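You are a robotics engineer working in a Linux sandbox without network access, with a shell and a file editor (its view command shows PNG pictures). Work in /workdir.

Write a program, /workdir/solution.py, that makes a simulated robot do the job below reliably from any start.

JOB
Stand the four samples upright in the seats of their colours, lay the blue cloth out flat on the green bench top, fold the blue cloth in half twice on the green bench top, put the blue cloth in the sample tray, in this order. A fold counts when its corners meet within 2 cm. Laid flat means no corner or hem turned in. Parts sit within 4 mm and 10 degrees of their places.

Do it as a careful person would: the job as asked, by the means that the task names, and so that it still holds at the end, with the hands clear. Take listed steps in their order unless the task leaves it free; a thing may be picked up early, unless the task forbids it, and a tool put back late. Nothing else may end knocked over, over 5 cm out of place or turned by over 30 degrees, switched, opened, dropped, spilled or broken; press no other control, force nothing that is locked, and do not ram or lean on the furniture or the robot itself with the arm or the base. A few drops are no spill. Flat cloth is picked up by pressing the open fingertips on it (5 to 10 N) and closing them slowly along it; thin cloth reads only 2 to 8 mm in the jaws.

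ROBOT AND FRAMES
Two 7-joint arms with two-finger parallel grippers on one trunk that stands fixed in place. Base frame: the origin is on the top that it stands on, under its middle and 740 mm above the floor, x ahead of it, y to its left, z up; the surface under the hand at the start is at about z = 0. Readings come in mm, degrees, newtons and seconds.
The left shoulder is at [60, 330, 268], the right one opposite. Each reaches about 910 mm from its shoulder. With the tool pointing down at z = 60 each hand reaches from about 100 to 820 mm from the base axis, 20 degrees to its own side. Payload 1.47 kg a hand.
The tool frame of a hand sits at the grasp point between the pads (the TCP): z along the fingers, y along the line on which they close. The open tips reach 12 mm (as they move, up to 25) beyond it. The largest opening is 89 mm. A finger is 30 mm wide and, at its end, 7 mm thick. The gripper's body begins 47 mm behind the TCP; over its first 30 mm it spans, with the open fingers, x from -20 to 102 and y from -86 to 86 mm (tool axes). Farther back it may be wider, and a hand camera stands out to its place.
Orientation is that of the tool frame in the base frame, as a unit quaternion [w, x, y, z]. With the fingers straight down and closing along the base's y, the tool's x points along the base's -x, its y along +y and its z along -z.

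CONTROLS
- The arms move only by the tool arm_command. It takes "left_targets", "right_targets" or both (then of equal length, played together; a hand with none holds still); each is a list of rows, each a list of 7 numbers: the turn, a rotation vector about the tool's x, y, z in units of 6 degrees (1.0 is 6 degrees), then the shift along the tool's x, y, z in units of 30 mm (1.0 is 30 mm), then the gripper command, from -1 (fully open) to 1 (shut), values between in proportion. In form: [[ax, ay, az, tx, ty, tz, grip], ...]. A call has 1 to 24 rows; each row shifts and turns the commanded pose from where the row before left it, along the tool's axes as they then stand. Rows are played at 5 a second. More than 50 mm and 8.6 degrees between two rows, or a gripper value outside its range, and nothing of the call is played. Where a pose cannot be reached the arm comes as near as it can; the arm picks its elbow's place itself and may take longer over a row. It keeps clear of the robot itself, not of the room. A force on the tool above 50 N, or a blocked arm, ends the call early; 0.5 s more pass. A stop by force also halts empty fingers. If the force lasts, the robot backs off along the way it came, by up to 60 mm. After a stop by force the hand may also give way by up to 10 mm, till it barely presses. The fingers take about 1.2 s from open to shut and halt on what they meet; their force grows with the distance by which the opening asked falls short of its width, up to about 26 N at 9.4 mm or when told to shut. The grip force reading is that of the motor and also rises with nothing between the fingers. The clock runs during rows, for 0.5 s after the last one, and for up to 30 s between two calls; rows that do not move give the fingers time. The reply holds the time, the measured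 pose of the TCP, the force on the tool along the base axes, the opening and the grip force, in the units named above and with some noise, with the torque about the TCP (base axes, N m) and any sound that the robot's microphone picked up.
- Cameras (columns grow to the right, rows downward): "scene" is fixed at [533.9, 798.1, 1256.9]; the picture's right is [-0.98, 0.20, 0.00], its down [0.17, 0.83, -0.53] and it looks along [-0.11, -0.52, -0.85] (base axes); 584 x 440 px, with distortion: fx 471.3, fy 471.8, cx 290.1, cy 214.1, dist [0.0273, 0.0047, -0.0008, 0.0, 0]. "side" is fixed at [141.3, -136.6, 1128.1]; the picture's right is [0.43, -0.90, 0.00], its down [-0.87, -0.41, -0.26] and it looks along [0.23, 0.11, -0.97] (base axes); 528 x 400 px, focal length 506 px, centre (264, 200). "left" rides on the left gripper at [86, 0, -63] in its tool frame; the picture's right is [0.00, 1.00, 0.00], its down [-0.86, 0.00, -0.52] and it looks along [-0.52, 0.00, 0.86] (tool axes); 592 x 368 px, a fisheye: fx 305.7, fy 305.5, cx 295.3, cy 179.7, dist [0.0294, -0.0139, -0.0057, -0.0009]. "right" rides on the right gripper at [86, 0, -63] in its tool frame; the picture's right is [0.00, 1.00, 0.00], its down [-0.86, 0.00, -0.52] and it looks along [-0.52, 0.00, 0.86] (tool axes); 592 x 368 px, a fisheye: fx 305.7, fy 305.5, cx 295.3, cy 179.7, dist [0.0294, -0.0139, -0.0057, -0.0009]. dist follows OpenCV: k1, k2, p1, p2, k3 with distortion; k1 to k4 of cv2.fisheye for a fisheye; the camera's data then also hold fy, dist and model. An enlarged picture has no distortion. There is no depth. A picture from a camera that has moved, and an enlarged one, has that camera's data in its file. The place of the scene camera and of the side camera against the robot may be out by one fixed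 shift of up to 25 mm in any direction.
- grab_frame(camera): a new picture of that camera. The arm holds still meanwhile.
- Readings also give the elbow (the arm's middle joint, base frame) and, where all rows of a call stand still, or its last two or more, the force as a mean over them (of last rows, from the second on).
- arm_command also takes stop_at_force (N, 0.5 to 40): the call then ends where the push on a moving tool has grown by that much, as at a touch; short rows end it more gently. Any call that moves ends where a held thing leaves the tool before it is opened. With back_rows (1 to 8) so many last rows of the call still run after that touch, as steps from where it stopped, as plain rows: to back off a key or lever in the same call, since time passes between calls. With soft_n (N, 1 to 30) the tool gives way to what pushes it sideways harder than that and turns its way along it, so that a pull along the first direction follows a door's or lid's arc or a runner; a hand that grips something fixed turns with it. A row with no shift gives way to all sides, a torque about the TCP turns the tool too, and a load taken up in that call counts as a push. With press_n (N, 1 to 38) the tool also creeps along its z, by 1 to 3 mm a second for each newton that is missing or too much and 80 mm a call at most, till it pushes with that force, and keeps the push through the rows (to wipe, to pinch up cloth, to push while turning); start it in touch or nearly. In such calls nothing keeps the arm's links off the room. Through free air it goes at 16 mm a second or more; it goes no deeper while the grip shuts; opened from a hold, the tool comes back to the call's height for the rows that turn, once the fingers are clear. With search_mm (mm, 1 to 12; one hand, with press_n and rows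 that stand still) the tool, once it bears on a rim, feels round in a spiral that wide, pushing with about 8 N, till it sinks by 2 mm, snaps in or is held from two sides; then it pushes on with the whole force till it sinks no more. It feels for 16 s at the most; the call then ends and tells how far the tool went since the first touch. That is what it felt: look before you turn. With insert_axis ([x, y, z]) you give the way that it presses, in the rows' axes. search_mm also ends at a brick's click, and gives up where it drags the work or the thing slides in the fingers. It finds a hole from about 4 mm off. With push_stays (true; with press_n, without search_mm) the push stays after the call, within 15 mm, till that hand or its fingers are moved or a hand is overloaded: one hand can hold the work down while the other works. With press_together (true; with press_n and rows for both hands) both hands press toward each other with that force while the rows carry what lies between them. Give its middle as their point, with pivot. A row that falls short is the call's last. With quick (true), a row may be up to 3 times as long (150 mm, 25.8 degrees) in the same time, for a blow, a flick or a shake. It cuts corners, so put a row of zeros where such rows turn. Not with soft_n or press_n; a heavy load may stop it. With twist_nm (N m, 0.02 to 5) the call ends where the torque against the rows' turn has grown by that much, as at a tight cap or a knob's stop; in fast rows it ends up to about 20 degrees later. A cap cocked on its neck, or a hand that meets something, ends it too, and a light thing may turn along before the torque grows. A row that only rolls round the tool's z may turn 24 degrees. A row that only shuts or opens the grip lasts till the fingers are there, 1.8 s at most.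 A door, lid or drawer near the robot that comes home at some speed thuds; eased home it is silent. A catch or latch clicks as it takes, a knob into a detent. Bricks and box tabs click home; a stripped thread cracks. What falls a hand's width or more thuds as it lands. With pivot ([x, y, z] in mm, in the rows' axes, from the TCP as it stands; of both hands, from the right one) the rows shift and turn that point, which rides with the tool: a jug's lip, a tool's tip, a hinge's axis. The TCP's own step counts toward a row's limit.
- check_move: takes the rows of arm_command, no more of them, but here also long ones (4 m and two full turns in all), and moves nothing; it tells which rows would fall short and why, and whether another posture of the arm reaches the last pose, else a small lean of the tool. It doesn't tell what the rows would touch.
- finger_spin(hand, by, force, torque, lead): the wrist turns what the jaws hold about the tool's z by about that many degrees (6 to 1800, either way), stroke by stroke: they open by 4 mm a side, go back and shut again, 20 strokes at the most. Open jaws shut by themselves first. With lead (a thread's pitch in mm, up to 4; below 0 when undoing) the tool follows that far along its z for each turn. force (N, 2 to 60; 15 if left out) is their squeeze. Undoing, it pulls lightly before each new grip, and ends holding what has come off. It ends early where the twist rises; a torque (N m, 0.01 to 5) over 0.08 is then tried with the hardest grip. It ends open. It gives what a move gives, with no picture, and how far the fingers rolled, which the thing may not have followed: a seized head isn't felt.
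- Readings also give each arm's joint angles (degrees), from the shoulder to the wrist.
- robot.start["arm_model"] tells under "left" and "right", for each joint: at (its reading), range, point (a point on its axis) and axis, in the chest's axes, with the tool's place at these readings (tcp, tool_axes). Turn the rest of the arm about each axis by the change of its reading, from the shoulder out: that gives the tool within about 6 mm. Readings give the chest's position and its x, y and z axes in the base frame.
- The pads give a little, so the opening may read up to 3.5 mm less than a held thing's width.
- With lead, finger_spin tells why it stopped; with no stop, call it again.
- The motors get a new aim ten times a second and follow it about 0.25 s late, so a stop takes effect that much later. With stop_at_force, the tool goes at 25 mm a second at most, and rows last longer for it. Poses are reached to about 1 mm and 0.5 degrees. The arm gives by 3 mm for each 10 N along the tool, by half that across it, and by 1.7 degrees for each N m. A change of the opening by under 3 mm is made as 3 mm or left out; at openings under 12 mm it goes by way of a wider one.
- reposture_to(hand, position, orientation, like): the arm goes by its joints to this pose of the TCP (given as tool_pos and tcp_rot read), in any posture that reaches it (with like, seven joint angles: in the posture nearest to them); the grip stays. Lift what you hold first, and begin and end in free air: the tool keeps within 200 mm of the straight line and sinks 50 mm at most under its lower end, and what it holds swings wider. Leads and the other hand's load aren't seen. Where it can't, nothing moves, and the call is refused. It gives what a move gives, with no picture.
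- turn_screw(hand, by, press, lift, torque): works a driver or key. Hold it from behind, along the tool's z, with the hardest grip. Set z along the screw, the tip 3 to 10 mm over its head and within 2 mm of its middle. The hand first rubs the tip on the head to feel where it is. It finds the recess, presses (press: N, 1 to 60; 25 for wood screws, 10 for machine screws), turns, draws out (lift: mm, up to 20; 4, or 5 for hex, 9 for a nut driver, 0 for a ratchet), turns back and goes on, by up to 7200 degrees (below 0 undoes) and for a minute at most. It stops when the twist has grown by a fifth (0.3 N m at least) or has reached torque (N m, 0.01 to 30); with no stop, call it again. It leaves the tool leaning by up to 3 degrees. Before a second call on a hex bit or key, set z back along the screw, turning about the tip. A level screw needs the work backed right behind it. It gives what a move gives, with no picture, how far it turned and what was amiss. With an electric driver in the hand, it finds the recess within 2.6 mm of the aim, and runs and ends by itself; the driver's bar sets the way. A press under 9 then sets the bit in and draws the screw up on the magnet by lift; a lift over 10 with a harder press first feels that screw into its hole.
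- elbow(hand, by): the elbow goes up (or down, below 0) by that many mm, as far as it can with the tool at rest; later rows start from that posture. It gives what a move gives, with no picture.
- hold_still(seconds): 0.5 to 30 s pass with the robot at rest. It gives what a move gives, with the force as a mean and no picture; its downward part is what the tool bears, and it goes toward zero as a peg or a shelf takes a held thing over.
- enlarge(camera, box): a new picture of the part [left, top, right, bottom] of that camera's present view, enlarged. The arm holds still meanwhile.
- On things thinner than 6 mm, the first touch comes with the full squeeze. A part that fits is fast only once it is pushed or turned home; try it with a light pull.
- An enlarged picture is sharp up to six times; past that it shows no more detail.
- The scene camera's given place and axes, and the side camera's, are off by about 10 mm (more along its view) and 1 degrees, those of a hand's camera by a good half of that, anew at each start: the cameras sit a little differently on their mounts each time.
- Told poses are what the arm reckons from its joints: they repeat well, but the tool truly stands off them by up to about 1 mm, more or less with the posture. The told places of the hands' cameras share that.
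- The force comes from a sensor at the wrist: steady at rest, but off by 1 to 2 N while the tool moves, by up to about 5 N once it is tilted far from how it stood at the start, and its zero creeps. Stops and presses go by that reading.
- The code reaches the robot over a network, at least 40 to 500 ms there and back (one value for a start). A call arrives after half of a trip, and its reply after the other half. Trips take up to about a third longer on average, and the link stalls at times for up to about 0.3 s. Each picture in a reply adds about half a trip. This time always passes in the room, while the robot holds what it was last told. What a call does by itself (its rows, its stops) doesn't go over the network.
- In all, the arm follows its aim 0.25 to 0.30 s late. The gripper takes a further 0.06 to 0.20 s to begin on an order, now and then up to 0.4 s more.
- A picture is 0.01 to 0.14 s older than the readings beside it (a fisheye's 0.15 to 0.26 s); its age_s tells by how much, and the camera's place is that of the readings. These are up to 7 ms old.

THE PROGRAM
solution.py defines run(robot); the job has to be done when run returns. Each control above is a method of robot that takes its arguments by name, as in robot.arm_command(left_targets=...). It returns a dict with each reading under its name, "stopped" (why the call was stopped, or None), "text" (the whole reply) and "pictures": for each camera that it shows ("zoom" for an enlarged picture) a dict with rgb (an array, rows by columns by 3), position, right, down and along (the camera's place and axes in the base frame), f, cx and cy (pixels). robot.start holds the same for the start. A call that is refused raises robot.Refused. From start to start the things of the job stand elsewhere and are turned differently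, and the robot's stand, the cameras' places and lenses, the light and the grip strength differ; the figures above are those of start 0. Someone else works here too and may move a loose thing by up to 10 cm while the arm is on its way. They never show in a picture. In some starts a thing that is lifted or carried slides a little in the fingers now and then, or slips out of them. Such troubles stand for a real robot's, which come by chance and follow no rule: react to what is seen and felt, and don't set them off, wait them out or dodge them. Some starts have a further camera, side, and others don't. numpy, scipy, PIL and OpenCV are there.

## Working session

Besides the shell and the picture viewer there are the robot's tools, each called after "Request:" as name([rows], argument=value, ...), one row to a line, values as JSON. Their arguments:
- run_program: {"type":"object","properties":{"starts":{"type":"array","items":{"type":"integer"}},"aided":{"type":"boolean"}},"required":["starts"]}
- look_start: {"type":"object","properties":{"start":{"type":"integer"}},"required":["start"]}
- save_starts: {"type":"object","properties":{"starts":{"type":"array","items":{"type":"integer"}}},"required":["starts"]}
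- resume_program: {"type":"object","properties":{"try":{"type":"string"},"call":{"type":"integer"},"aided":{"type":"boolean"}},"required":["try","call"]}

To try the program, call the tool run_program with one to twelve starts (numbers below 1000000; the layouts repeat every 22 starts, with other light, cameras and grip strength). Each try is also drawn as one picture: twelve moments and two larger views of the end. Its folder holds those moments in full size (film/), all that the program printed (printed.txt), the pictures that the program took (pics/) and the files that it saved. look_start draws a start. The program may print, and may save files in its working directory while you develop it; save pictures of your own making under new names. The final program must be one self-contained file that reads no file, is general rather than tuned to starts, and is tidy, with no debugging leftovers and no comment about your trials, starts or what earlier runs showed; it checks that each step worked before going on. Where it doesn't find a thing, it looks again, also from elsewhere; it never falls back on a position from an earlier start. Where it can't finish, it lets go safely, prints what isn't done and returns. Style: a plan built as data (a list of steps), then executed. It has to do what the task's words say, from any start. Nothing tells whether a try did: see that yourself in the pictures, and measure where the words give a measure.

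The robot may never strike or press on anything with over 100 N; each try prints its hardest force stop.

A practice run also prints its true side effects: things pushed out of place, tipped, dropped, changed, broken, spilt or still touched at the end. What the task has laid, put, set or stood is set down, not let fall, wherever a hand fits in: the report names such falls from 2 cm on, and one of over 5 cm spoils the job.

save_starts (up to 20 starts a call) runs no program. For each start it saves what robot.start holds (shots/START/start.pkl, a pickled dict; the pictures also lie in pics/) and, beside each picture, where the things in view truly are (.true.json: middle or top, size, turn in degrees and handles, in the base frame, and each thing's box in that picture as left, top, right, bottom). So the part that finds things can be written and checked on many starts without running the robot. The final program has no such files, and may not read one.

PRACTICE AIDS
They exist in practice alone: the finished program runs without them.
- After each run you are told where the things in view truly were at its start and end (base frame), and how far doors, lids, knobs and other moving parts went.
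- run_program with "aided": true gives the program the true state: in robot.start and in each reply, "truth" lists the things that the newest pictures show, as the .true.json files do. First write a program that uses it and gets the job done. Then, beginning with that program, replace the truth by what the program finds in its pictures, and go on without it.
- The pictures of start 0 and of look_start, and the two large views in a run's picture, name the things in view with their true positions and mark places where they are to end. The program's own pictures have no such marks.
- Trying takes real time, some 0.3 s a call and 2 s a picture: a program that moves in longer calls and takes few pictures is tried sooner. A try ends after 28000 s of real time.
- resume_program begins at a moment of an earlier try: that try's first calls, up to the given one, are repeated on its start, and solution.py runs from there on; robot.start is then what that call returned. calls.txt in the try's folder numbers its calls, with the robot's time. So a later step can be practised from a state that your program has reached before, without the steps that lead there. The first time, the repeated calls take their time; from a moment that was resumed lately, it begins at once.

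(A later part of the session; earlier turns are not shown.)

```bash
cd /workdir && ls -la . src dev && cat build.sh && cat src/a_base.py src/b_arms.py
```

```text
.:
total 76
drwxr-xr-x  9 agent agent  4096 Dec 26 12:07 .
drwxr-xr-x 22 root  root   4096 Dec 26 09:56 ..
-rw-r--r--  1 agent agent   298 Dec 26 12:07 build.sh
drwxr-xr-x  2 agent agent  4096 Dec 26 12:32 dev
drwxr-xr-x  2 agent agent  4096 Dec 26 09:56 pics
drwxr-xr-x 74 agent agent  4096 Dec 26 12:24 runs
drwxr-xr-x 42 agent agent  4096 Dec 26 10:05 shots
-rw-r--r--  1 agent agent 33994 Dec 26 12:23 solution.py
drwxr-xr-x  2 agent agent  4096 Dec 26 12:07 src
drwxr-xr-x  3 agent agent  4096 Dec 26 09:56 start0
drwxr-xr-x  2 agent agent  4096 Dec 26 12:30 v

dev:
total 188
drwxr-xr-x 2 agent agent  4096 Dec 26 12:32 .
drwxr-xr-x 9 agent agent  4096 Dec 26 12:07 ..
-rw-r--r-- 1 agent agent  1186 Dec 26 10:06 e1.py
-rw-r--r-- 1 agent agent   230 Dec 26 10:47 e10.py
-rw-r--r-- 1 agent agent   885 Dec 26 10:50 e11.py
-rw-r--r-- 1 agent agent   279 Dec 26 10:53 e12.py
-rw-r--r-- 1 agent agent   678 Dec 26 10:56 e13.py
-rw-r--r-- 1 agent agent   231 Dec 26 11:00 e14.py
-rw-r--r-- 1 agent agent   600 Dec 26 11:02 e15.py
-rw-r--r-- 1 agent agent   356 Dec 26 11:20 e16.py
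-rw-r--r-- 1 agent agent   674 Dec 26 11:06 e17.py
-rw-r--r-- 1 agent agent   766 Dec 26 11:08 e18.py
-rw-r--r-- 1 agent agent   952 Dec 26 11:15 e19.py
-rw-r--r-- 1 agent agent  1162 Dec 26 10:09 e2.py
-rw-r--r-- 1 agent agent   191 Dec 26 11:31 e20.py
-rw-r--r-- 1 agent agent   930 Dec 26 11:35 e21.py
-rw-r--r-- 1 agent agent  1034 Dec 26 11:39 e22.py
-rw-r--r-- 1 agent agent  1092 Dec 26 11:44 e23.py
-rw-r--r-- 1 agent agent  1275 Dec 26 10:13 e3.py
-rw-r--r-- 1 agent agent  1072 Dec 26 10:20 e4.py
-rw-r--r-- 1 agent agent  1286 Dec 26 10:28 e5.py
-rw-r--r-- 1 agent agent  1215 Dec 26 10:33 e6.py
-rw-r--r-- 1 agent agent   921 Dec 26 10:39 e7.py
-rw-r--r-- 1 agent agent  1000 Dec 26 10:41 e8.py
-rw-r--r-- 1 agent agent  1534 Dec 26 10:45 e9.py
-rw-r--r-- 1 agent agent   221 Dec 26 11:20 fv.sh
-rw-r--r-- 1 agent agent  3559 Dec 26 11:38 geo.py
-rw-r--r-- 1 agent agent  1343 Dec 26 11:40 kin.py
-rw-r--r-- 1 agent agent   167 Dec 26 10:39 lg.sh
-rw-r--r-- 1 agent agent  2909 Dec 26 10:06 lib0.py
-rw-r--r-- 1 agent agent 18635 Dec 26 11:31 lib1.py
-rw-r--r-- 1 agent agent   990 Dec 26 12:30 mont.py
-rw-r--r-- 1 agent agent  1103 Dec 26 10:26 ortho.py
-rw-r--r-- 1 agent agent   652 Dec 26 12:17 r1.py
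-rw-r--r-- 1 agent agent   826 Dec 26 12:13 r2.py
-rw-r--r-- 1 agent agent   284 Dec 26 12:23 sum.sh
-rw-r--r-- 1 agent agent   891 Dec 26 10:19 t1.py
-rw-r--r-- 1 agent agent  1456 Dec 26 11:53 t2.py
-rw-r--r-- 1 agent agent  1956 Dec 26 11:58 t3.py
-rw-r--r-- 1 agent agent   875 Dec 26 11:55 t4.py
-rw-r--r-- 1 agent agent  2261 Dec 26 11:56 t5.py
-rw-r--r-- 1 agent agent  3168 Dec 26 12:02 t6.py
-rw-r--r-- 1 agent agent  1928 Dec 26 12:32 t7.py

src:
total 52
drwxr-xr-x 2 agent agent  4096 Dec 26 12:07 .
drwxr-xr-x 9 agent agent  4096 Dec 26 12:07 ..
-rw-r--r-- 1 agent agent  5563 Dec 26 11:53 a_base.py
-rw-r--r-- 1 agent agent  5816 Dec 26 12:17 b_arms.py
-rw-r--r-- 1 agent agent  6449 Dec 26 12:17 c_tray.py
-rw-r--r-- 1 agent agent 13164 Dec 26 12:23 d_samples.py
-rw-r--r-- 1 agent agent  2350 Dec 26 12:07 hook.py
# sh build.sh [trial.py]  -> development solution.py ; sh build.sh final -> tidy solution.py
cd /workdir
if [ "$1" = final ]; then cat src/[a-g]_*.py | grep -v '#dev$' > solution.py
else cat src/[a-g]_*.py $1 src/hook.py > solution.py; fi
python -c "compile(open('solution.py').read(),'s','exec')"
"""Seats four samples, lays a cloth flat, folds it twice and puts it in the sample tray.

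Lengths are in mm, angles in degrees, places in the robot's base frame. Everything is
measured with the left hand's camera, whose mount is calibrated on the tray first.
"""
from collections import namedtuple
from itertools import combinations, product

import cv2
import numpy as np
from scipy.optimize import least_squares
from scipy.spatial.transform import Rotation


class Failure(Exception):
    """A step cannot be finished."""


# ---------------------------------------------------------------- geometry

DOWN = np.diag([-1.0, 1.0, -1.0])
UP = np.array([0.0, 0.0, 1.0])


def norm(v):
    return np.linalg.norm(v, axis=-1)


def unit(v):
    return np.asarray(v, float) / norm(v)


def wrap(angle, period=360):
    return (angle + period / 2) % period - period / 2


def heading(v):
    return np.degrees(np.arctan2(v[1], v[0]))


def toward(angle):
    return np.stack([np.cos(np.radians(angle)), np.sin(np.radians(angle))], -1)


def across(v):
    return np.array([-v[1], v[0]])


def turned(points, angle):
    return np.asarray(points, float) @ toward(np.array([angle, angle + 90]))


def at(xy, z):
    xy = np.asarray(xy, float)[..., :2]
    return np.concatenate([xy, np.full(xy.shape[:-1] + (1,), float(z))], -1)


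def spin(vector):
    return Rotation.from_rotvec(vector, degrees=True).as_matrix()


def ramp(value, low, high):
    return np.clip((value - low) / (high - low), 0, 1)


def pointing(yaw, pitch=0.0):
    """Fingers down, the camera's side facing yaw + 180 and raised by pitch."""
    return spin(yaw * UP) @ spin([0, pitch, 0]) @ DOWN


def leaning(yaw, side, lean):
    """Fingers down, the finger on the given side raised by lean."""
    return spin(lean * at(-across(side), 0)) @ pointing(yaw)


def yaw_and_lean(rotation):
    axis = np.cross(-UP, rotation[:, 2])
    lean = axis / (norm(axis) + 1e-12) * np.degrees(np.arctan2(norm(axis), -rotation[2, 2]))
    return heading((spin(-lean) @ rotation @ DOWN)[:, 0]), lean


# ---------------------------------------------------------------- pictures

class View:
    """A picture with its camera; mount (turn, shift in the camera's axes) corrects the told pose."""

    def __init__(self, picture, mount=np.zeros(6)):
        self.picture = picture
        self.rgb = picture['rgb']
        told = np.array([picture['right'], picture['down'], picture['along']], float).T
        self.axes = told @ spin(mount[:3])
        self.eye = np.array(picture['position'], float) + told @ mount[3:]
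        self.focal = np.array([picture['f'], picture.get('fy', picture['f'])])
        self.centre = np.array([picture['cx'], picture['cy']])
        self.fisheye = picture['dist'] if picture.get('model') == 'fisheye' else None

    def pixels(self, points):
        q = (np.asarray(points, float) - self.eye) @ self.axes
        if self.fisheye is None:
            return q[..., :2] / np.maximum(q[..., 2:], 1e-3) * self.focal + self.centre
        radius = norm(q[..., :2]) + 1e-9
        angle = np.arctan2(radius, q[..., 2])
        bent = angle * np.polyval([*self.fisheye[::-1], 1], angle ** 2)
        return q[..., :2] * (bent / radius)[..., None] * self.focal + self.centre

    def cast(self, points, z):
        """Where the lines of sight through the points meet the level z."""
        ray = np.asarray(points, float) - self.eye
        return self.eye[:2] + ray[..., :2] * (z - self.eye[2]) / ray[..., 2:]

    def plan(self, grid, z, image=None):
        """The picture, or an image of its size, laid out on a grid at the level z."""
        uv = self.pixels(at(grid.points(), z)).astype(np.float32)
        return cv2.remap(self.rgb if image is None else image, uv[..., 0], uv[..., 1], cv2.INTER_LINEAR)


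class Grid:
    """A square raster on the bench; columns run along x, rows along y."""

    def __init__(self, centre, half, step):
        self.step = step
        self.size = 2 * int(np.ceil(half / step)) + 1
        self.origin = np.asarray(centre, float)[:2] - self.size // 2 * step

    def points(self):
        return self.place(np.stack(np.meshgrid(*[np.arange(self.size)] * 2), -1))

    def place(self, cell):
        return self.origin + np.asarray(cell) * self.step

    def cell(self, xy):
        return (np.asarray(xy)[..., :2] - self.origin) / self.step

    def fill(self, *polygons):
        mask = np.zeros((self.size, self.size), np.uint8)
        for polygon in polygons:
            cv2.fillPoly(mask, [np.round(self.cell(polygon) * 16).astype(np.int32)], 1, shift=4)
        return mask

    def peak(self, score):
        """The place, finer than a cell, and the height of a score's maximum."""
        inner = score[1:-1, 1:-1]
        row, column = np.add(np.unravel_index(inner.argmax(), inner.shape), 1)
        lines = score[row, column - 1:column + 2], score[row - 1:row + 2, column]
        fine = [np.clip((c - a) / (4 * b - 2 * a - 2 * c + 1e-9), -0.5, 0.5) for a, b, c in lines]
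        return self.place(np.add([column, row], fine)), float(score[row, column])


def depth_inside(mask, step):
    """Signed distance to a mask's border, positive inside."""
    inside, outside = (cv2.distanceTransform(m, cv2.DIST_L2, 5) for m in (mask, 1 - mask))
    return np.where(mask > 0, inside - 0.5, 0.5 - outside) * step


def hull(points):
    return cv2.convexHull(np.asarray(points, np.float32))[:, 0].astype(float)


def correlate(image, template):
    return cv2.filter2D(image, -1, template.astype(np.float32), borderType=cv2.BORDER_CONSTANT)


# ---------------------------------------------------------------- the arms

HANDS = ('left', 'right')
SIDE = {'left': 1, 'right': -1}
SHOULDER = {'left': np.array([60.0, 330.0]), 'right': np.array([60.0, -330.0])}
CAMERA = np.array([86.0, 0.0, -63.0])
WIDE = 89

# A point on a hand's way; what is None stays as it is.
Way = namedtuple('Way', 'place rotation opening', defaults=(None, None, None))


def tip_reach(opening):
    """How far the fingertips stand beyond the TCP."""
    return 12 + 13 * np.sqrt(max(0, 1 - (opening / WIDE) ** 2))


def wrist(hand, place, rotation):
    """The wrist's offset from the shoulder, seen from above."""
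    return (place - 247 * rotation[:, 2])[:2] - SHOULDER[hand]


def twist(hand, place, rotation):
    """How far the wrist is turned from the middle of its range, where the camera faces outward."""
    return wrap(yaw_and_lean(rotation)[0] - heading(wrist(hand, place, rotation)) - 180)


class Arms:
    """Turns ways through the base frame into the robot's rows and keeps its latest readings."""

    def __init__(self, robot):
        self.robot = robot
        self.readings = robot.start
        self.asked = {hand: self.opening(hand) for hand in HANDS}

    def place(self, hand):
        return np.array(self.readings[hand + '_tool_pos'], float)

    def rotation(self, hand):
        return Rotation.from_quat(np.roll(self.readings[hand + '_tcp_rot'], -1)).as_matrix()

    def opening(self, hand):
        return self.readings[hand + '_opening']

    def states(self, hand, ways):
        """Place, yaw, lean and opening along the ways, the yaw kept clear of the wrist's stop."""
        place, rotation = self.place(hand), self.rotation(hand)
        yaw, lean = yaw_and_lean(rotation)
        bearing = heading(wrist(hand, place, rotation))
        rough = bearing + 180 + SIDE[hand] * self.readings[hand + '_joint angles'][6]
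        states = [np.r_[place, rough + wrap(yaw - rough), lean, self.asked[hand]]]
        for way in ways:
            state = states[-1].copy()
            if way.place is not None:
                state[:3] = way.place
            if way.rotation is not None:
                state[4:7] = yaw_and_lean(way.rotation)[1]
                state[3] = (heading(wrist(hand, state[:3], way.rotation)) + 180
                            + twist(hand, state[:3], way.rotation))
            if way.opening is not None:
                state[7] = way.opening
            states.append(state)
        return np.array(states)

    def move(self, ways, step=45, rows=1, **options):
        """Plays equally many ways for each hand named, and returns why it stopped early, or None."""
        paths = {hand: self.states(hand, way) for hand, way in ways.items()}
        legs = np.diff(list(paths.values()), axis=1)
        needed = np.maximum(norm(legs[..., :3]) / step, (abs(legs[..., 3]) + norm(legs[..., 4:7])) / 8.4)
        counts = np.maximum(np.ceil(needed.max(0)), rows).astype(int)
        targets = {}
        for hand, path in paths.items():
            fine = [path[0]] + [s for a, b, n in zip(path, path[1:], counts) for s in np.linspace(a, b, n + 1)[1:]]
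            turns = [spin(s[4:7]) @ pointing(s[3]) for s in fine]
            targets[hand] = [[*(Rotation.from_matrix(r.T @ q).as_rotvec(degrees=True) / 6).tolist(),
                              *(r.T @ (b - a)[:3] / 30).tolist(), float(np.clip(1 - 2 * b[7] / WIDE, -1, 1))]
                             for a, b, r, q in zip(fine, fine[1:], turns, turns[1:])]
            self.asked[hand] = path[-1, 7]
        for first in range(0, counts.sum(), 24):
            self.readings = self.robot.arm_command(
                **{hand + '_targets': some[first:first + 24] for hand, some in targets.items()}, **options)
            if self.readings['stopped']:
                break
        CHECK(self, paths, options)  #dev
        return self.readings['stopped']

    def go(self, hand, *ways, **options):
        return self.move({hand: ways}, **options)

    def shift(self, hand, by, opening=None, **options):
        return self.go(hand, Way(self.place(hand) + by, opening=opening), **options)

    def settle(self, goals, within):
        """Corrects what the hands lack of their goals, and returns how far off they stay."""
        for tries_left in (3, 2, 1, 0):
            error = max(norm((self.place(hand) - goal.place) * [1, 1, 0.5]) for hand, goal in goals.items())
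            if error <= within or not tries_left:
                return error
            self.move({hand: [goal, Way()] for hand, goal in goals.items()}, step=25)

    def arc(self, hand, goal, height, legs=6):
        """Ways up to a safe height, round the shoulder and down to the goal."""
        start, rotation = self.place(hand), self.rotation(hand)
        ends = np.array([[norm(p[:2] - SHOULDER[hand]), heading(p[:2] - SHOULDER[hand]), max(p[2], height)]
                         for p in (start, goal.place)])
        states = self.states(hand, [goal])
        ways = [Way(at(start, ends[0, 2]))]
        for part in np.linspace(0, 1, legs + 1)[1:]:
            radius, bearing, z = ends[0] + part * (ends[1] - ends[0])
            state = states[0] + part * (states[1] - states[0])
            ways.append(Way(at(SHOULDER[hand] + radius * toward(bearing), z), spin(state[4:7]) @ pointing(state[3])))
        return ways + [goal]

    def travel(self, goals, height, within=4):
        self.move({hand: self.arc(hand, goal, height) for hand, goal in goals.items()})
        return self.settle(goals, within)

    def picture(self, camera, box=None):
        self.readings = self.robot.hold_still(seconds=0.5)
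        if box is None:
            return self.robot.grab_frame(camera=camera)['pictures'][camera]
        return self.robot.enlarge(camera=camera, box=box)['pictures']['zoom']
```

```bash
cd /workdir && cat src/c_tray.py src/d_samples.py src/hook.py dev/r1.py dev/sum.sh
```

```text
# ---------------------------------------------------------------- the tray and its samples

def lathe(*profile):
    """A round body from (height, radius) pairs, as a list of level outlines."""
    return [at(radius * toward(np.arange(0, 360, 10)), z) for z, radius in profile]


def block(half, rounding, *heights):
    round_ = toward(np.arange(5, 360, 10))
    return [at(np.sign(round_) * (half - rounding) + rounding * round_, z) for z in heights]


FLOOR, RIM = 4, 27
TRAY_OUTLINE = np.array([[-116, -196], [116, -196], [116, 136], [-116, 136]])

# colour; sample and seat as outlines; the seat's place in the tray's frame;
# the width and the fingertips' height at the grip; the turn after which the sample looks the same
Sample = namedtuple('Sample', 'name colour body seat_colour seat place width grip_height period')
SAMPLES = [
    Sample('end cap', 'black', lathe((4, 13), (6.5, 13), (12, 10), (22.5, 7.8), (27.5, 4.2)),
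           'black', lathe((4, 3.25), (15, 3.25)), (87, -160), 17, 15, 0),
    Sample('runner', 'red', lathe((4, 9.5), (7, 9.5), (10, 8.25), (24, 8.25), (29, 12.75), (34.5, 12.75)),
           'red', lathe((4, 4.75), (25, 4.75)), (-29, -160), 25, 24, 0),
    Sample('ferrule', 'brass', lathe((9, 5.5), (15, 7), (27, 6.75), (39, 5.5), (47, 4.7)),
           'brass', lathe((4, 12), (18, 12)), (29, -160), 14, 24, 0),
    Sample('handle', 'green',
           block(13.25, 8, 4) + block(13.5, 8, 18, 34) + block(12.75, 8, 48) + lathe((48, 10), (54.5, 10)),
           'deep green', block(18, 0.5, 4, 17), (-87, -160), 27, 30, 90),
]


class Tray(namedtuple('Tray', 'origin yaw')):
    """The tray's frame: its origin is the middle of the floor, the seats lie along -y."""

    def to_base(self, points):
        return self.origin + turned(points, self.yaw)

    def to_tray(self, points):
        return turned(np.asarray(points)[..., :2] - self.origin, -self.yaw)

    def rim(self, margin=0):
        return at(self.to_base(np.array([[-1, -1], [1, -1], [1, 1], [-1, 1]]) * [116 + margin, 136 + margin]), RIM)


def colours(view):
    """How much each pixel is of each sample's colour, and of none, taking the tray as white."""
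    rgb = cv2.GaussianBlur(view.rgb.astype(np.float32), (0, 0), 0.8)
    light = rgb.min(-1)
    rgb = rgb / np.median(rgb[light >= np.percentile(light, 85)], 0) + 0.03
    r, g, b = np.moveaxis(rgb, -1, 0)
    warm, yellow = (r - g) / (r + g), (g - b) / (g + b)
    share = {'red': ramp(warm, 0.1, 0.3) * (1 - ramp(yellow, 0.15, 0.25)),
             'brass': ramp(yellow, 0.07, 0.23) * ramp(warm, -0.04, 0.02),
             'green': ramp(-warm, 0.03, 0.15), 'deep green': ramp(-warm, 0.12, 0.3)}
    share['black'] = (1 - ramp(rgb.max(-1), 0.22, 0.5)) * (1 - np.max(list(share.values()), 0))
    share['any'] = np.max(list(share.values()), 0)
    share['dark'] = 1 - rgb.min(-1)
    return share


def mid_height(body):
    return (body[0][0, 2] + body[-1][0, 2]) / 2


def match_outline(view, inside, outside, bodies, guess, yaw, reach, blur, screen=None):
    """Where, within reach, the bodies' outline best parts much of one image from little of another."""
    level, step = mid_height(bodies[0]), blur / 3
    solids = [hull(view.cast(np.vstack(pair) @ spin(yaw * UP).T + at(guess, 0), level))
              for body in bodies for pair in zip(body, body[1:])]
    half = np.abs(np.vstack(solids) - guess).max() + 3 * blur
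    stencil = Grid(guess, half, step)
    depth = depth_inside(stencil.fill(*solids), step)
    band = depth * np.exp(-(depth / blur) ** 2 / 2)
    if screen is not None:
        band *= 1 - 0.99 * stencil.fill(view.cast(screen, level))
    grid = Grid(guess, half + reach, step)
    inner, outer = (correlate(view.plan(grid, level, image), side / side.sum())
                    for image, side in ((inside, np.maximum(band, 0)), (outside, np.minimum(band, 0))))
    return grid.peak(np.where(norm(grid.points() - guess) <= reach, inner - outer, -1))


def locate(view, share, colour, bodies, guess, yaw, reach, screen=None):
    """The place of upright bodies of a colour, perhaps partly behind a screen, and their match, up to 1."""
    own = share[colour] + share['black'] * (colour == 'green')
    place, score = match_outline(view, own, share['any'], bodies, guess, yaw, reach, 3, screen)
    if norm(place - guess) > 8:
        place, score = match_outline(view, own, share['any'], bodies, place, yaw, 12, 3, screen)
    for reach in (4, 2):
        place, _ = match_outline(view, share['dark'], share['dark'], bodies, place, yaw, reach, 1, screen)
    return place, score


def tray_outline(view):
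    """The middle and the heading (up to half a turn) of the best white rectangle, and its contrast."""
    grid = Grid([250, 500], 520, 5)
    rgb = view.plan(grid, 15).astype(np.float32)
    light = rgb.min(-1)
    bench = np.median(light[rgb[..., 1] > 1.15 * rgb[..., ::2].max(-1)])
    light = ramp(light, 1.1 * bench, 1.6 * bench)
    stencil, best = Grid([0, 0], 230, 5), (None, 0, -np.inf)
    for yaw in range(0, 180, 3):
        depth = depth_inside(stencil.fill(turned(TRAY_OUTLINE - TRAY_OUTLINE.mean(0), yaw)), 5)
        inner, outer = (depth > 0) & (depth < 30), (depth < 0) & (depth > -20)
        match = correlate(light, inner / inner.sum() - outer / outer.sum())
        match[(np.abs(grid.points() - [250, 500]) > 330).any(-1)] = -np.inf
        middle, contrast = grid.peak(np.maximum(match, -1))
        if contrast > best[2]:
            best = middle, yaw, contrast
    return best


def adjust(sightings, mount, tray, places):
    """Fits the camera's mount, the tray's pose and the samples' places to the sightings.

    A sighting is a picture, a sample's name or a seat's place in the tray, its height and the ray to it.
    """
    def unpack(x):
        return x[:6], Tray(x[6:8], x[8]), dict(zip(places, x[9:].reshape(-1, 2)))

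    def errors(x):
        mount_, tray_, places_ = unpack(x)
        out = [mount_ / [0.7, 0.7, 0.7, 5, 5, 8], (x - start)[6:] / 100]
        for picture, key, level, ray in sightings:
            view = View(picture, mount_)
            place = places_[key] if key in places_ else tray_.to_base(key)
            out.append((view.cast(view.eye + view.axes @ ray, level) - place) / (norm(ray) / 700))
        return np.concatenate(out)

    start = np.r_[mount, tray.origin, tray.yaw, np.ravel(list(places.values()))]
    return unpack(least_squares(errors, start, loss='cauchy', f_scale=2).x)


def clearance(obstacles, place, rotation, opening):
    """The least distance from the points to the fingers and the gripper's body."""
    points = (obstacles - place) @ rotation
    points[:, 1] = abs(points[:, 1])
    tip, half = tip_reach(opening), opening / 2
    boxes = [((-15, half, -47), (15, half + thick, tip - back)) for back, thick in ((0, 7), (6, 13), (18, 22))]
    boxes.append(((-20, 0, -130), (102, 86, -47)))
    return min(norm(np.maximum(0, np.maximum(low - points, points - high))).min() for low, high in boxes)


def grip_pose(sample, place, yaw, pitch):
    """The TCP's pose that has the sample's axis between the pads, with the tips at the grip's height."""
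    rotation = pointing(yaw, pitch)
    return at(place, sample.grip_height + 12) - rotation[:, 2] * (tip_reach(sample.width) - 12), rotation


class Eye:
    """The left hand's camera."""

    def __init__(self, arms):
        self.arms = arms
        self.mount = np.zeros(6)
        self.lens = None

    def hover(self, spot, height, turn=0, pitch=20, nearest=300):
        """Brings the camera over a spot, or as near to it as is easy for the arm."""
        offset = spot - SHOULDER['left']
        spot = SHOULDER['left'] + unit(offset) * max(norm(offset), nearest)
        rotation = pointing(heading(offset) + 180 + turn, pitch)
        self.arms.travel({'left': Way(at(spot, height) - rotation @ CAMERA, rotation)}, 200, within=15)

    def look(self):
        self.lens = self.arms.picture('left')
        return View(self.lens, self.mount)

    def zoom(self, point, radius):
        """An enlarged view of what lies within the radius of a point."""
        rotation = self.arms.rotation('left')
        right, down, along = (rotation @ spin([0, -31.1, 0]) @ spin(90 * UP)).T
        now = dict(self.lens, position=self.arms.place('left') + rotation @ CAMERA, right=right, down=down, along=along)
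        rim = View(now, self.mount).pixels(point + at(radius * toward(np.arange(0, 360, 30)), 0))
        size = np.array(self.lens['rgb'].shape[1::-1])
        half = min(np.ptp(rim, axis=0).max(), size[1]) / 2
        middle = np.clip((rim.min(0) + rim.max(0)) / 2, half, size - half)
        return View(self.arms.picture('left', [int(v) for v in (*(middle - half), *(middle + half))]), self.mount)


class SampleWork:
    """Finds the tray and its samples, and stands each sample in its seat."""

    def __init__(self, arms, eye):
        self.arms, self.eye = arms, eye
        self.tray = None
        self.places = {}
        self.yaws = {}
        self.seated = set()

    def landmark(self, sample):
        """The colour and the bodies that are to be seen at a sample's seat."""
        if sample.name in self.seated:
            return sample.colour, [sample.body, sample.seat]
        return sample.seat_colour, [sample.seat]

    def locate_seat(self, view, share, sample, reach):
        screen = self.tray.rim(2) if reach < 20 else None
        return locate(view, share, *self.landmark(sample), self.tray.to_base(sample.place), self.tray.yaw, reach, screen)

    def locate_loose(self, view, share, sample, reach):
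        return locate(view, share, sample.colour, [sample.body], self.places[sample.name], self.yaws[sample.name], reach)

    def find_tray(self):
        """Looks for the tray from high up, and tells its ends apart by the seats."""
        for bearing, radius in ((45, 390), (75, 360), (15, 390), (45, 520)):
            self.eye.hover(SHOULDER['left'] + radius * toward(bearing), 690 if radius < 400 else 600, pitch=18)
            middle, yaw, contrast = tray_outline(self.eye.look())
            LOG('outline', middle, yaw, contrast)  #dev
            if contrast < 0.25:
                continue
            self.eye.hover(middle, 540)
            view = self.eye.zoom(at(middle, 15), 230)
            share = colours(view)
            trays = [Tray(middle - turned(TRAY_OUTLINE.mean(0), a), a) for a in (yaw, yaw + 180)]
            scores = [np.mean([locate(view, share, *self.landmark(s), tray.to_base(s.place), tray.yaw, 40)[1]
                               for s in SAMPLES]) for tray in trays]
            LOG('ends', scores)  #dev
            if max(scores) > 0.4:
                self.tray = trays[np.argmax(scores)]
                return view
        raise Failure('the sample tray was not found')

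    def survey(self):
        """Measures the tray and the loose samples from three sides, and the camera's mount with them."""
        pictures = [self.find_tray().picture]
        middle = self.tray.to_base([0, -80])
        for turn in (-85, 85):
            self.eye.hover(middle, 340, turn, nearest=220)
            pictures.append(self.eye.zoom(at(middle, 15), 165).picture)
        shares = [colours(View(picture)) for picture in pictures]
        loose = [s for s in SAMPLES if s.name not in self.seated]
        self.yaws = {s.name: self.tray.yaw for s in loose}
        self.places = {}
        for sample in loose:
            place, score = locate(View(pictures[0], self.eye.mount), shares[0], sample.colour, [sample.body],
                                  self.tray.to_base([0, -30]), self.tray.yaw, 210)
            LOG('sample', sample.name, place, score)  #dev
            if score > 0.5:
                self.places[sample.name] = place
        for reach in (40, 6):
            sightings = []
            for picture, share in zip(pictures, shares):
                sightings += self.sight(View(picture, self.eye.mount), share, reach)
            self.eye.mount, self.tray, self.places = adjust(sightings, self.eye.mount, self.tray, self.places)
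            for sample in loose:
                if sample.period and sample.name in self.places:
                    self.yaws[sample.name] = self.find_yaw(sample, pictures, shares)
        LOG('survey', len(sightings), self.eye.mount, self.tray, self.places, self.yaws)  #dev

    def sight(self, view, share, reach):
        """The lines of sight to the seats and to the loose samples that a view shows."""
        found = [(s.place, self.landmark(s)[1][0], *self.locate_seat(view, share, s, reach)) for s in SAMPLES]
        found += [(s.name, s.body, *self.locate_loose(view, share, s, reach)) for s in SAMPLES if s.name in self.places]
        return [(view.picture, key, mid_height(body), (at(place, mid_height(body)) - view.eye) @ view.axes)
                for key, body, place, score in found if score > 0.5]

    def find_yaw(self, sample, pictures, shares):
        yaws = self.tray.yaw + np.arange(0, sample.period, 10)
        fits = [sum(match_outline(View(picture, self.eye.mount), share['green'], share['green'], [sample.body],
                                  self.places[sample.name], yaw, 4, 1.2)[1]
                    for picture, share in zip(pictures, shares)) for yaw in yaws]
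        return heading(fits @ toward(yaws * 360 / sample.period)) * sample.period / 360

    def obstacles(self, held):
        """Points on everything near the tray that the hand has to keep clear of."""
        rim = self.tray.rim(-1)
        points = [*np.linspace(rim, np.roll(rim, 1, 0), 50)]
        points += [ring + at(SHOULDER['left'], 0) for ring in lathe(*((z, 70) for z in range(20, 260, 30)))]
        for sample in SAMPLES:
            if sample is not held:
                seat = self.tray.to_base(sample.place)
                for body, place in ((sample.seat, seat), (sample.body, self.places.get(sample.name, seat))):
                    points += [ring @ spin(self.tray.yaw * UP).T + at(place, 0) for ring in body]
        return np.vstack(points)

    def choose_grip(self, sample):
        """The yaw against the sample and the pitch that leave most room, both for taking and for seating it."""
        obstacles = self.obstacles(sample)
        ends = ((self.places[sample.name], self.yaws[sample.name], sample.width + 24),
                (self.tray.to_base(sample.place), self.tray.yaw, sample.width + 8))

        def cost(grip):
            total = abs(grip[1]) / 2
            for place, yaw, opening in ends:
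                pose = grip_pose(sample, place, yaw + grip[0], grip[1])
                cramped = max(0, 205 - norm(wrist('left', *pose)))
                turn = abs(twist('left', *pose))
                tight = max(0, 7 - clearance(obstacles, *pose, opening))
                total += 3 * cramped + tight ** 2 + turn / 30 + max(0, turn - 130)
            return total

        best = min(product(range(0, 360, sample.period or 10), range(0, -31, -5)), key=cost)
        LOG('grip', sample.name, best, cost(best))  #dev
        return best

    def see_seat(self, sample):
        """Looks at a seat from where the hand is: how far it is from its known place, or None."""
        known = self.tray.to_base(sample.place)
        view = self.eye.zoom(at(known, 15), 55)
        seen, score = self.locate_seat(view, colours(view), sample, 12)
        LOG('seat', sample.name, (seen - known) @ self.arms.rotation('left')[:2, :2], score)  #dev
        return seen - known if score > 0.4 and norm(seen - known) < 9 else None

    def shift_tray(self, by):
        self.tray = Tray(self.tray.origin + by, self.tray.yaw)
        self.places = {name: place + by for name, place in self.places.items()}

    def holds(self, sample):
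        return abs(self.arms.opening('left') - sample.width) < 4

    def take(self, sample, yaw, pitch):
        """Grips a standing sample and lifts it: how far along the pads it sits from their middle, or None."""
        arms, known = self.arms, self.places[sample.name]
        place, rotation = grip_pose(sample, known, yaw, pitch)
        arms.travel({'left': Way(place + 70 * UP, rotation, sample.width + 24)}, 130)
        view = self.eye.zoom(at(known, mid_height(sample.body)), 55)
        seen, score = self.locate_loose(view, colours(view), sample, 12)
        LOG('hover', sample.name, (seen - known) @ rotation[:2, :2], score)  #dev
        if score < 0.5 or norm(seen - known) > 9:
            return None
        goal = Way(place + at(seen - known, 0), rotation)
        blocked = arms.go('left', Way(goal.place + 45 * UP, rotation)) or arms.go('left', goal, stop_at_force=6)
        if not blocked and arms.settle({'left': goal}, 0.7) < 3:
            offset = (goal.place - arms.place('left'))[:2] @ toward(yaw)
            arms.go('left', Way(opening=sample.width + 4), Way(opening=0), rows=4)
            ST(arms, 'gripped', 'left')  #dev
            if self.holds(sample):
                arms.shift('left', 65 * UP, step=20)
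                return offset if self.holds(sample) else None
            arms.go('left', Way(opening=sample.width + 24), rows=4)
        arms.shift('left', 70 * UP)
        return None

    def insert(self, sample, yaw, pitch, offset):
        """Lowers the held sample into its seat, feeling for the way in if it meets the seat's top."""
        arms = self.arms
        place, rotation = grip_pose(sample, self.tray.to_base(sample.place) - offset * toward(yaw), yaw, pitch)
        arms.travel({'left': Way(place + 75 * UP, rotation)}, 0)
        moved = self.see_seat(sample)
        if moved is None:
            return False
        self.shift_tray(moved)
        place += at(moved, 0)
        over = Way(place + (sample.seat[-1][0, 2] - FLOOR + 6) * UP, rotation)
        arms.go('left', over, Way(), step=20)
        arms.settle({'left': over}, 0.5)
        if not self.holds(sample):
            return False
        arms.go('left', Way(place - UP, rotation), step=3, stop_at_force=4)
        ST(arms, 'lowered', 'left'); LOG('   off', arms.place('left') - place)  #dev
        if arms.place('left')[2] > place[2] + 4:
            arms.go('left', Way(), rows=4, press_n=8, search_mm=4, insert_axis=(rotation.T @ -UP).tolist())
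            ST(arms, 'SEARCHED', 'left'); LOG('   off', arms.place('left') - place, arms.readings['stopped'])  #dev
        return arms.place('left')[2] <= place[2] + 4

    def release(self, sample):
        self.arms.go('left', Way(opening=self.arms.opening('left') + 8), Way(), rows=3)
        self.arms.shift('left', 70 * UP, step=20)

    def stand(self, sample):
        for attempt in range(4):
            if attempt or self.tray is None:
                self.survey()
            if sample.name not in self.places:
                LOG('LOST', TRUE({'end cap': 'black end cap', 'runner': 'red runner', 'ferrule': 'brass ferrule', 'handle': 'green handle'}[sample.name]))  #dev
                raise Failure(f'the {sample.name} was not found')
            turn, pitch = self.choose_grip(sample)
            offset = self.take(sample, self.yaws[sample.name] + turn, pitch)
            if offset is not None and self.insert(sample, self.tray.yaw + turn, pitch, offset):
                self.release(sample)
                self.seated.add(sample.name)
                del self.places[sample.name]
                self.see_seat(sample)
                return
            ST(self.arms, 'FAILED', 'left')  #dev
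            if self.holds(sample):
                raise Failure('held')
            self.arms.shift('left', 60 * UP, opening=WIDE)
        raise Failure(f'the {sample.name} is not in its seat')


import pickle, time, traceback, os
_T0 = time.time(); _S = {'n': 0, 'truth': {}, 'pic': 0}
def _f(x):
    if isinstance(x, np.ndarray): return '[' + ','.join(_f(v) for v in x) + ']'
    if isinstance(x, (float, np.floating)): return ('%.2f' if abs(x) < 2 else '%.1f' if abs(x) < 100 else '%.0f') % x
    if isinstance(x, dict): return '{' + ' '.join('%s:%s' % (k, _f(v)) for k, v in x.items()) + '}'
    if isinstance(x, (list, tuple)): return '(' + ','.join(_f(v) for v in x) + ')'
    return str(x)
def LOG(*a):
    open('log.txt', 'a').write('#%d ' % _S['n'] + ' '.join(_f(x) for x in a) + '\n')
def TRUE(name='blue cloth'):
    return _S['truth'].get(name)
def CLOTH():
    c = TRUE()
    return c and (np.array(c['own_corners']).astype(int).tolist(), c['lies_open'], c['top_z'])
def ST(arms, tag, *hands):
    r = arms.readings
    LOG(tag, 't%.0f' % r['t'], *[(arms.place(h).round().astype(int), np.round(r[h + '_wrist_force']).astype(int), r[h + '_opening']) for h in hands])
def CHECK(arms, paths, options):
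    r = arms.readings
    if r['stopped'] and 'stop_at_force' not in options: LOG('  STOPPED', r['stopped'])
    elif not r['stopped'] and 'press_n' not in options:
        for h, p in paths.items():
            e = norm(arms.place(h) - p[-1, :3])
            if e > 8: LOG('  short', round(e), h, p[-1, :4], np.round(r[h + '_joint angles']).astype(int))
class _Proxy:
    def __init__(s, robot):
        s._r = robot; s.start = robot.start; s.Refused = robot.Refused; s._take(robot.start)
    def _take(s, r):
        for t in r.get('truth') or []:
            if 'centre' in t: _S['truth'][t['name']] = t
    def __getattr__(s, name):
        def f(**k):
            r = getattr(s._r, name)(**k); _S['n'] += 1; s._take(r)
            if name in ('grab_frame', 'enlarge'):
                pic = r['pictures'].get('zoom') or r['pictures'][k['camera']]
                pickle.dump({'pic': pic, 'truth': dict(_S['truth']), 'state': {a: b for a, b in r.items() if a != 'pictures'}}, open('p%03d.pkl' % _S['n'], 'wb'))
                cv2.imwrite('p%03d.jpg' % _S['n'], pic['rgb'][:, :, ::-1], [1, 93])
            return r
        return f
_run = globals().get('trial') or run
def run(robot):
    try: _run(_Proxy(robot))
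    except Exception: LOG('CRASH', traceback.format_exc()[-900:])
    LOG('END real %.0f' % (time.time() - _T0))

def trial(robot):
    arms = Arms(robot); eye = Eye(arms); work = SampleWork(arms, eye)
    arms.move({'left': [Way(at(arms.place('left'), 380))], 'right': [Way([300, -480, 330], pointing(150))]})
    work.survey()
    for s in SAMPLES: work.stand(s)
    eye.hover(work.tray.to_base([0, -160]), 300); eye.zoom(at(work.tray.to_base([0, -160]), 20), 130)
    t=TRUE('sample tray'); T=Tray(np.array(t['centre'][:2])+turned([0,30],t['yaw']),t['yaw'])
    for s,n in zip(SAMPLES,('black end cap','red runner','brass ferrule','green handle')): c=TRUE(n); LOG('FINAL',n,T.to_tray(c['centre'])-s.place,c['foot_top_z'][0],c['tilt'],wrap(c['yaw']-t['yaw'],90))
for r in runs/$1_*; do echo "$r: $(grep -E 'FINAL' $r/log.txt | awk '{printf "%s/%s/%s/%s ", $(NF-3),$(NF-2),$(NF-1),$NF}') $(grep -E ' grip ' $r/log.txt | awk '{printf "%s=%s ", $(NF-1),$NF}')"; grep -E 'SEARCH|FAILED|LOST|STOPPED|short|Failure|Error' $r/log.txt | cut -c1-260; done
```

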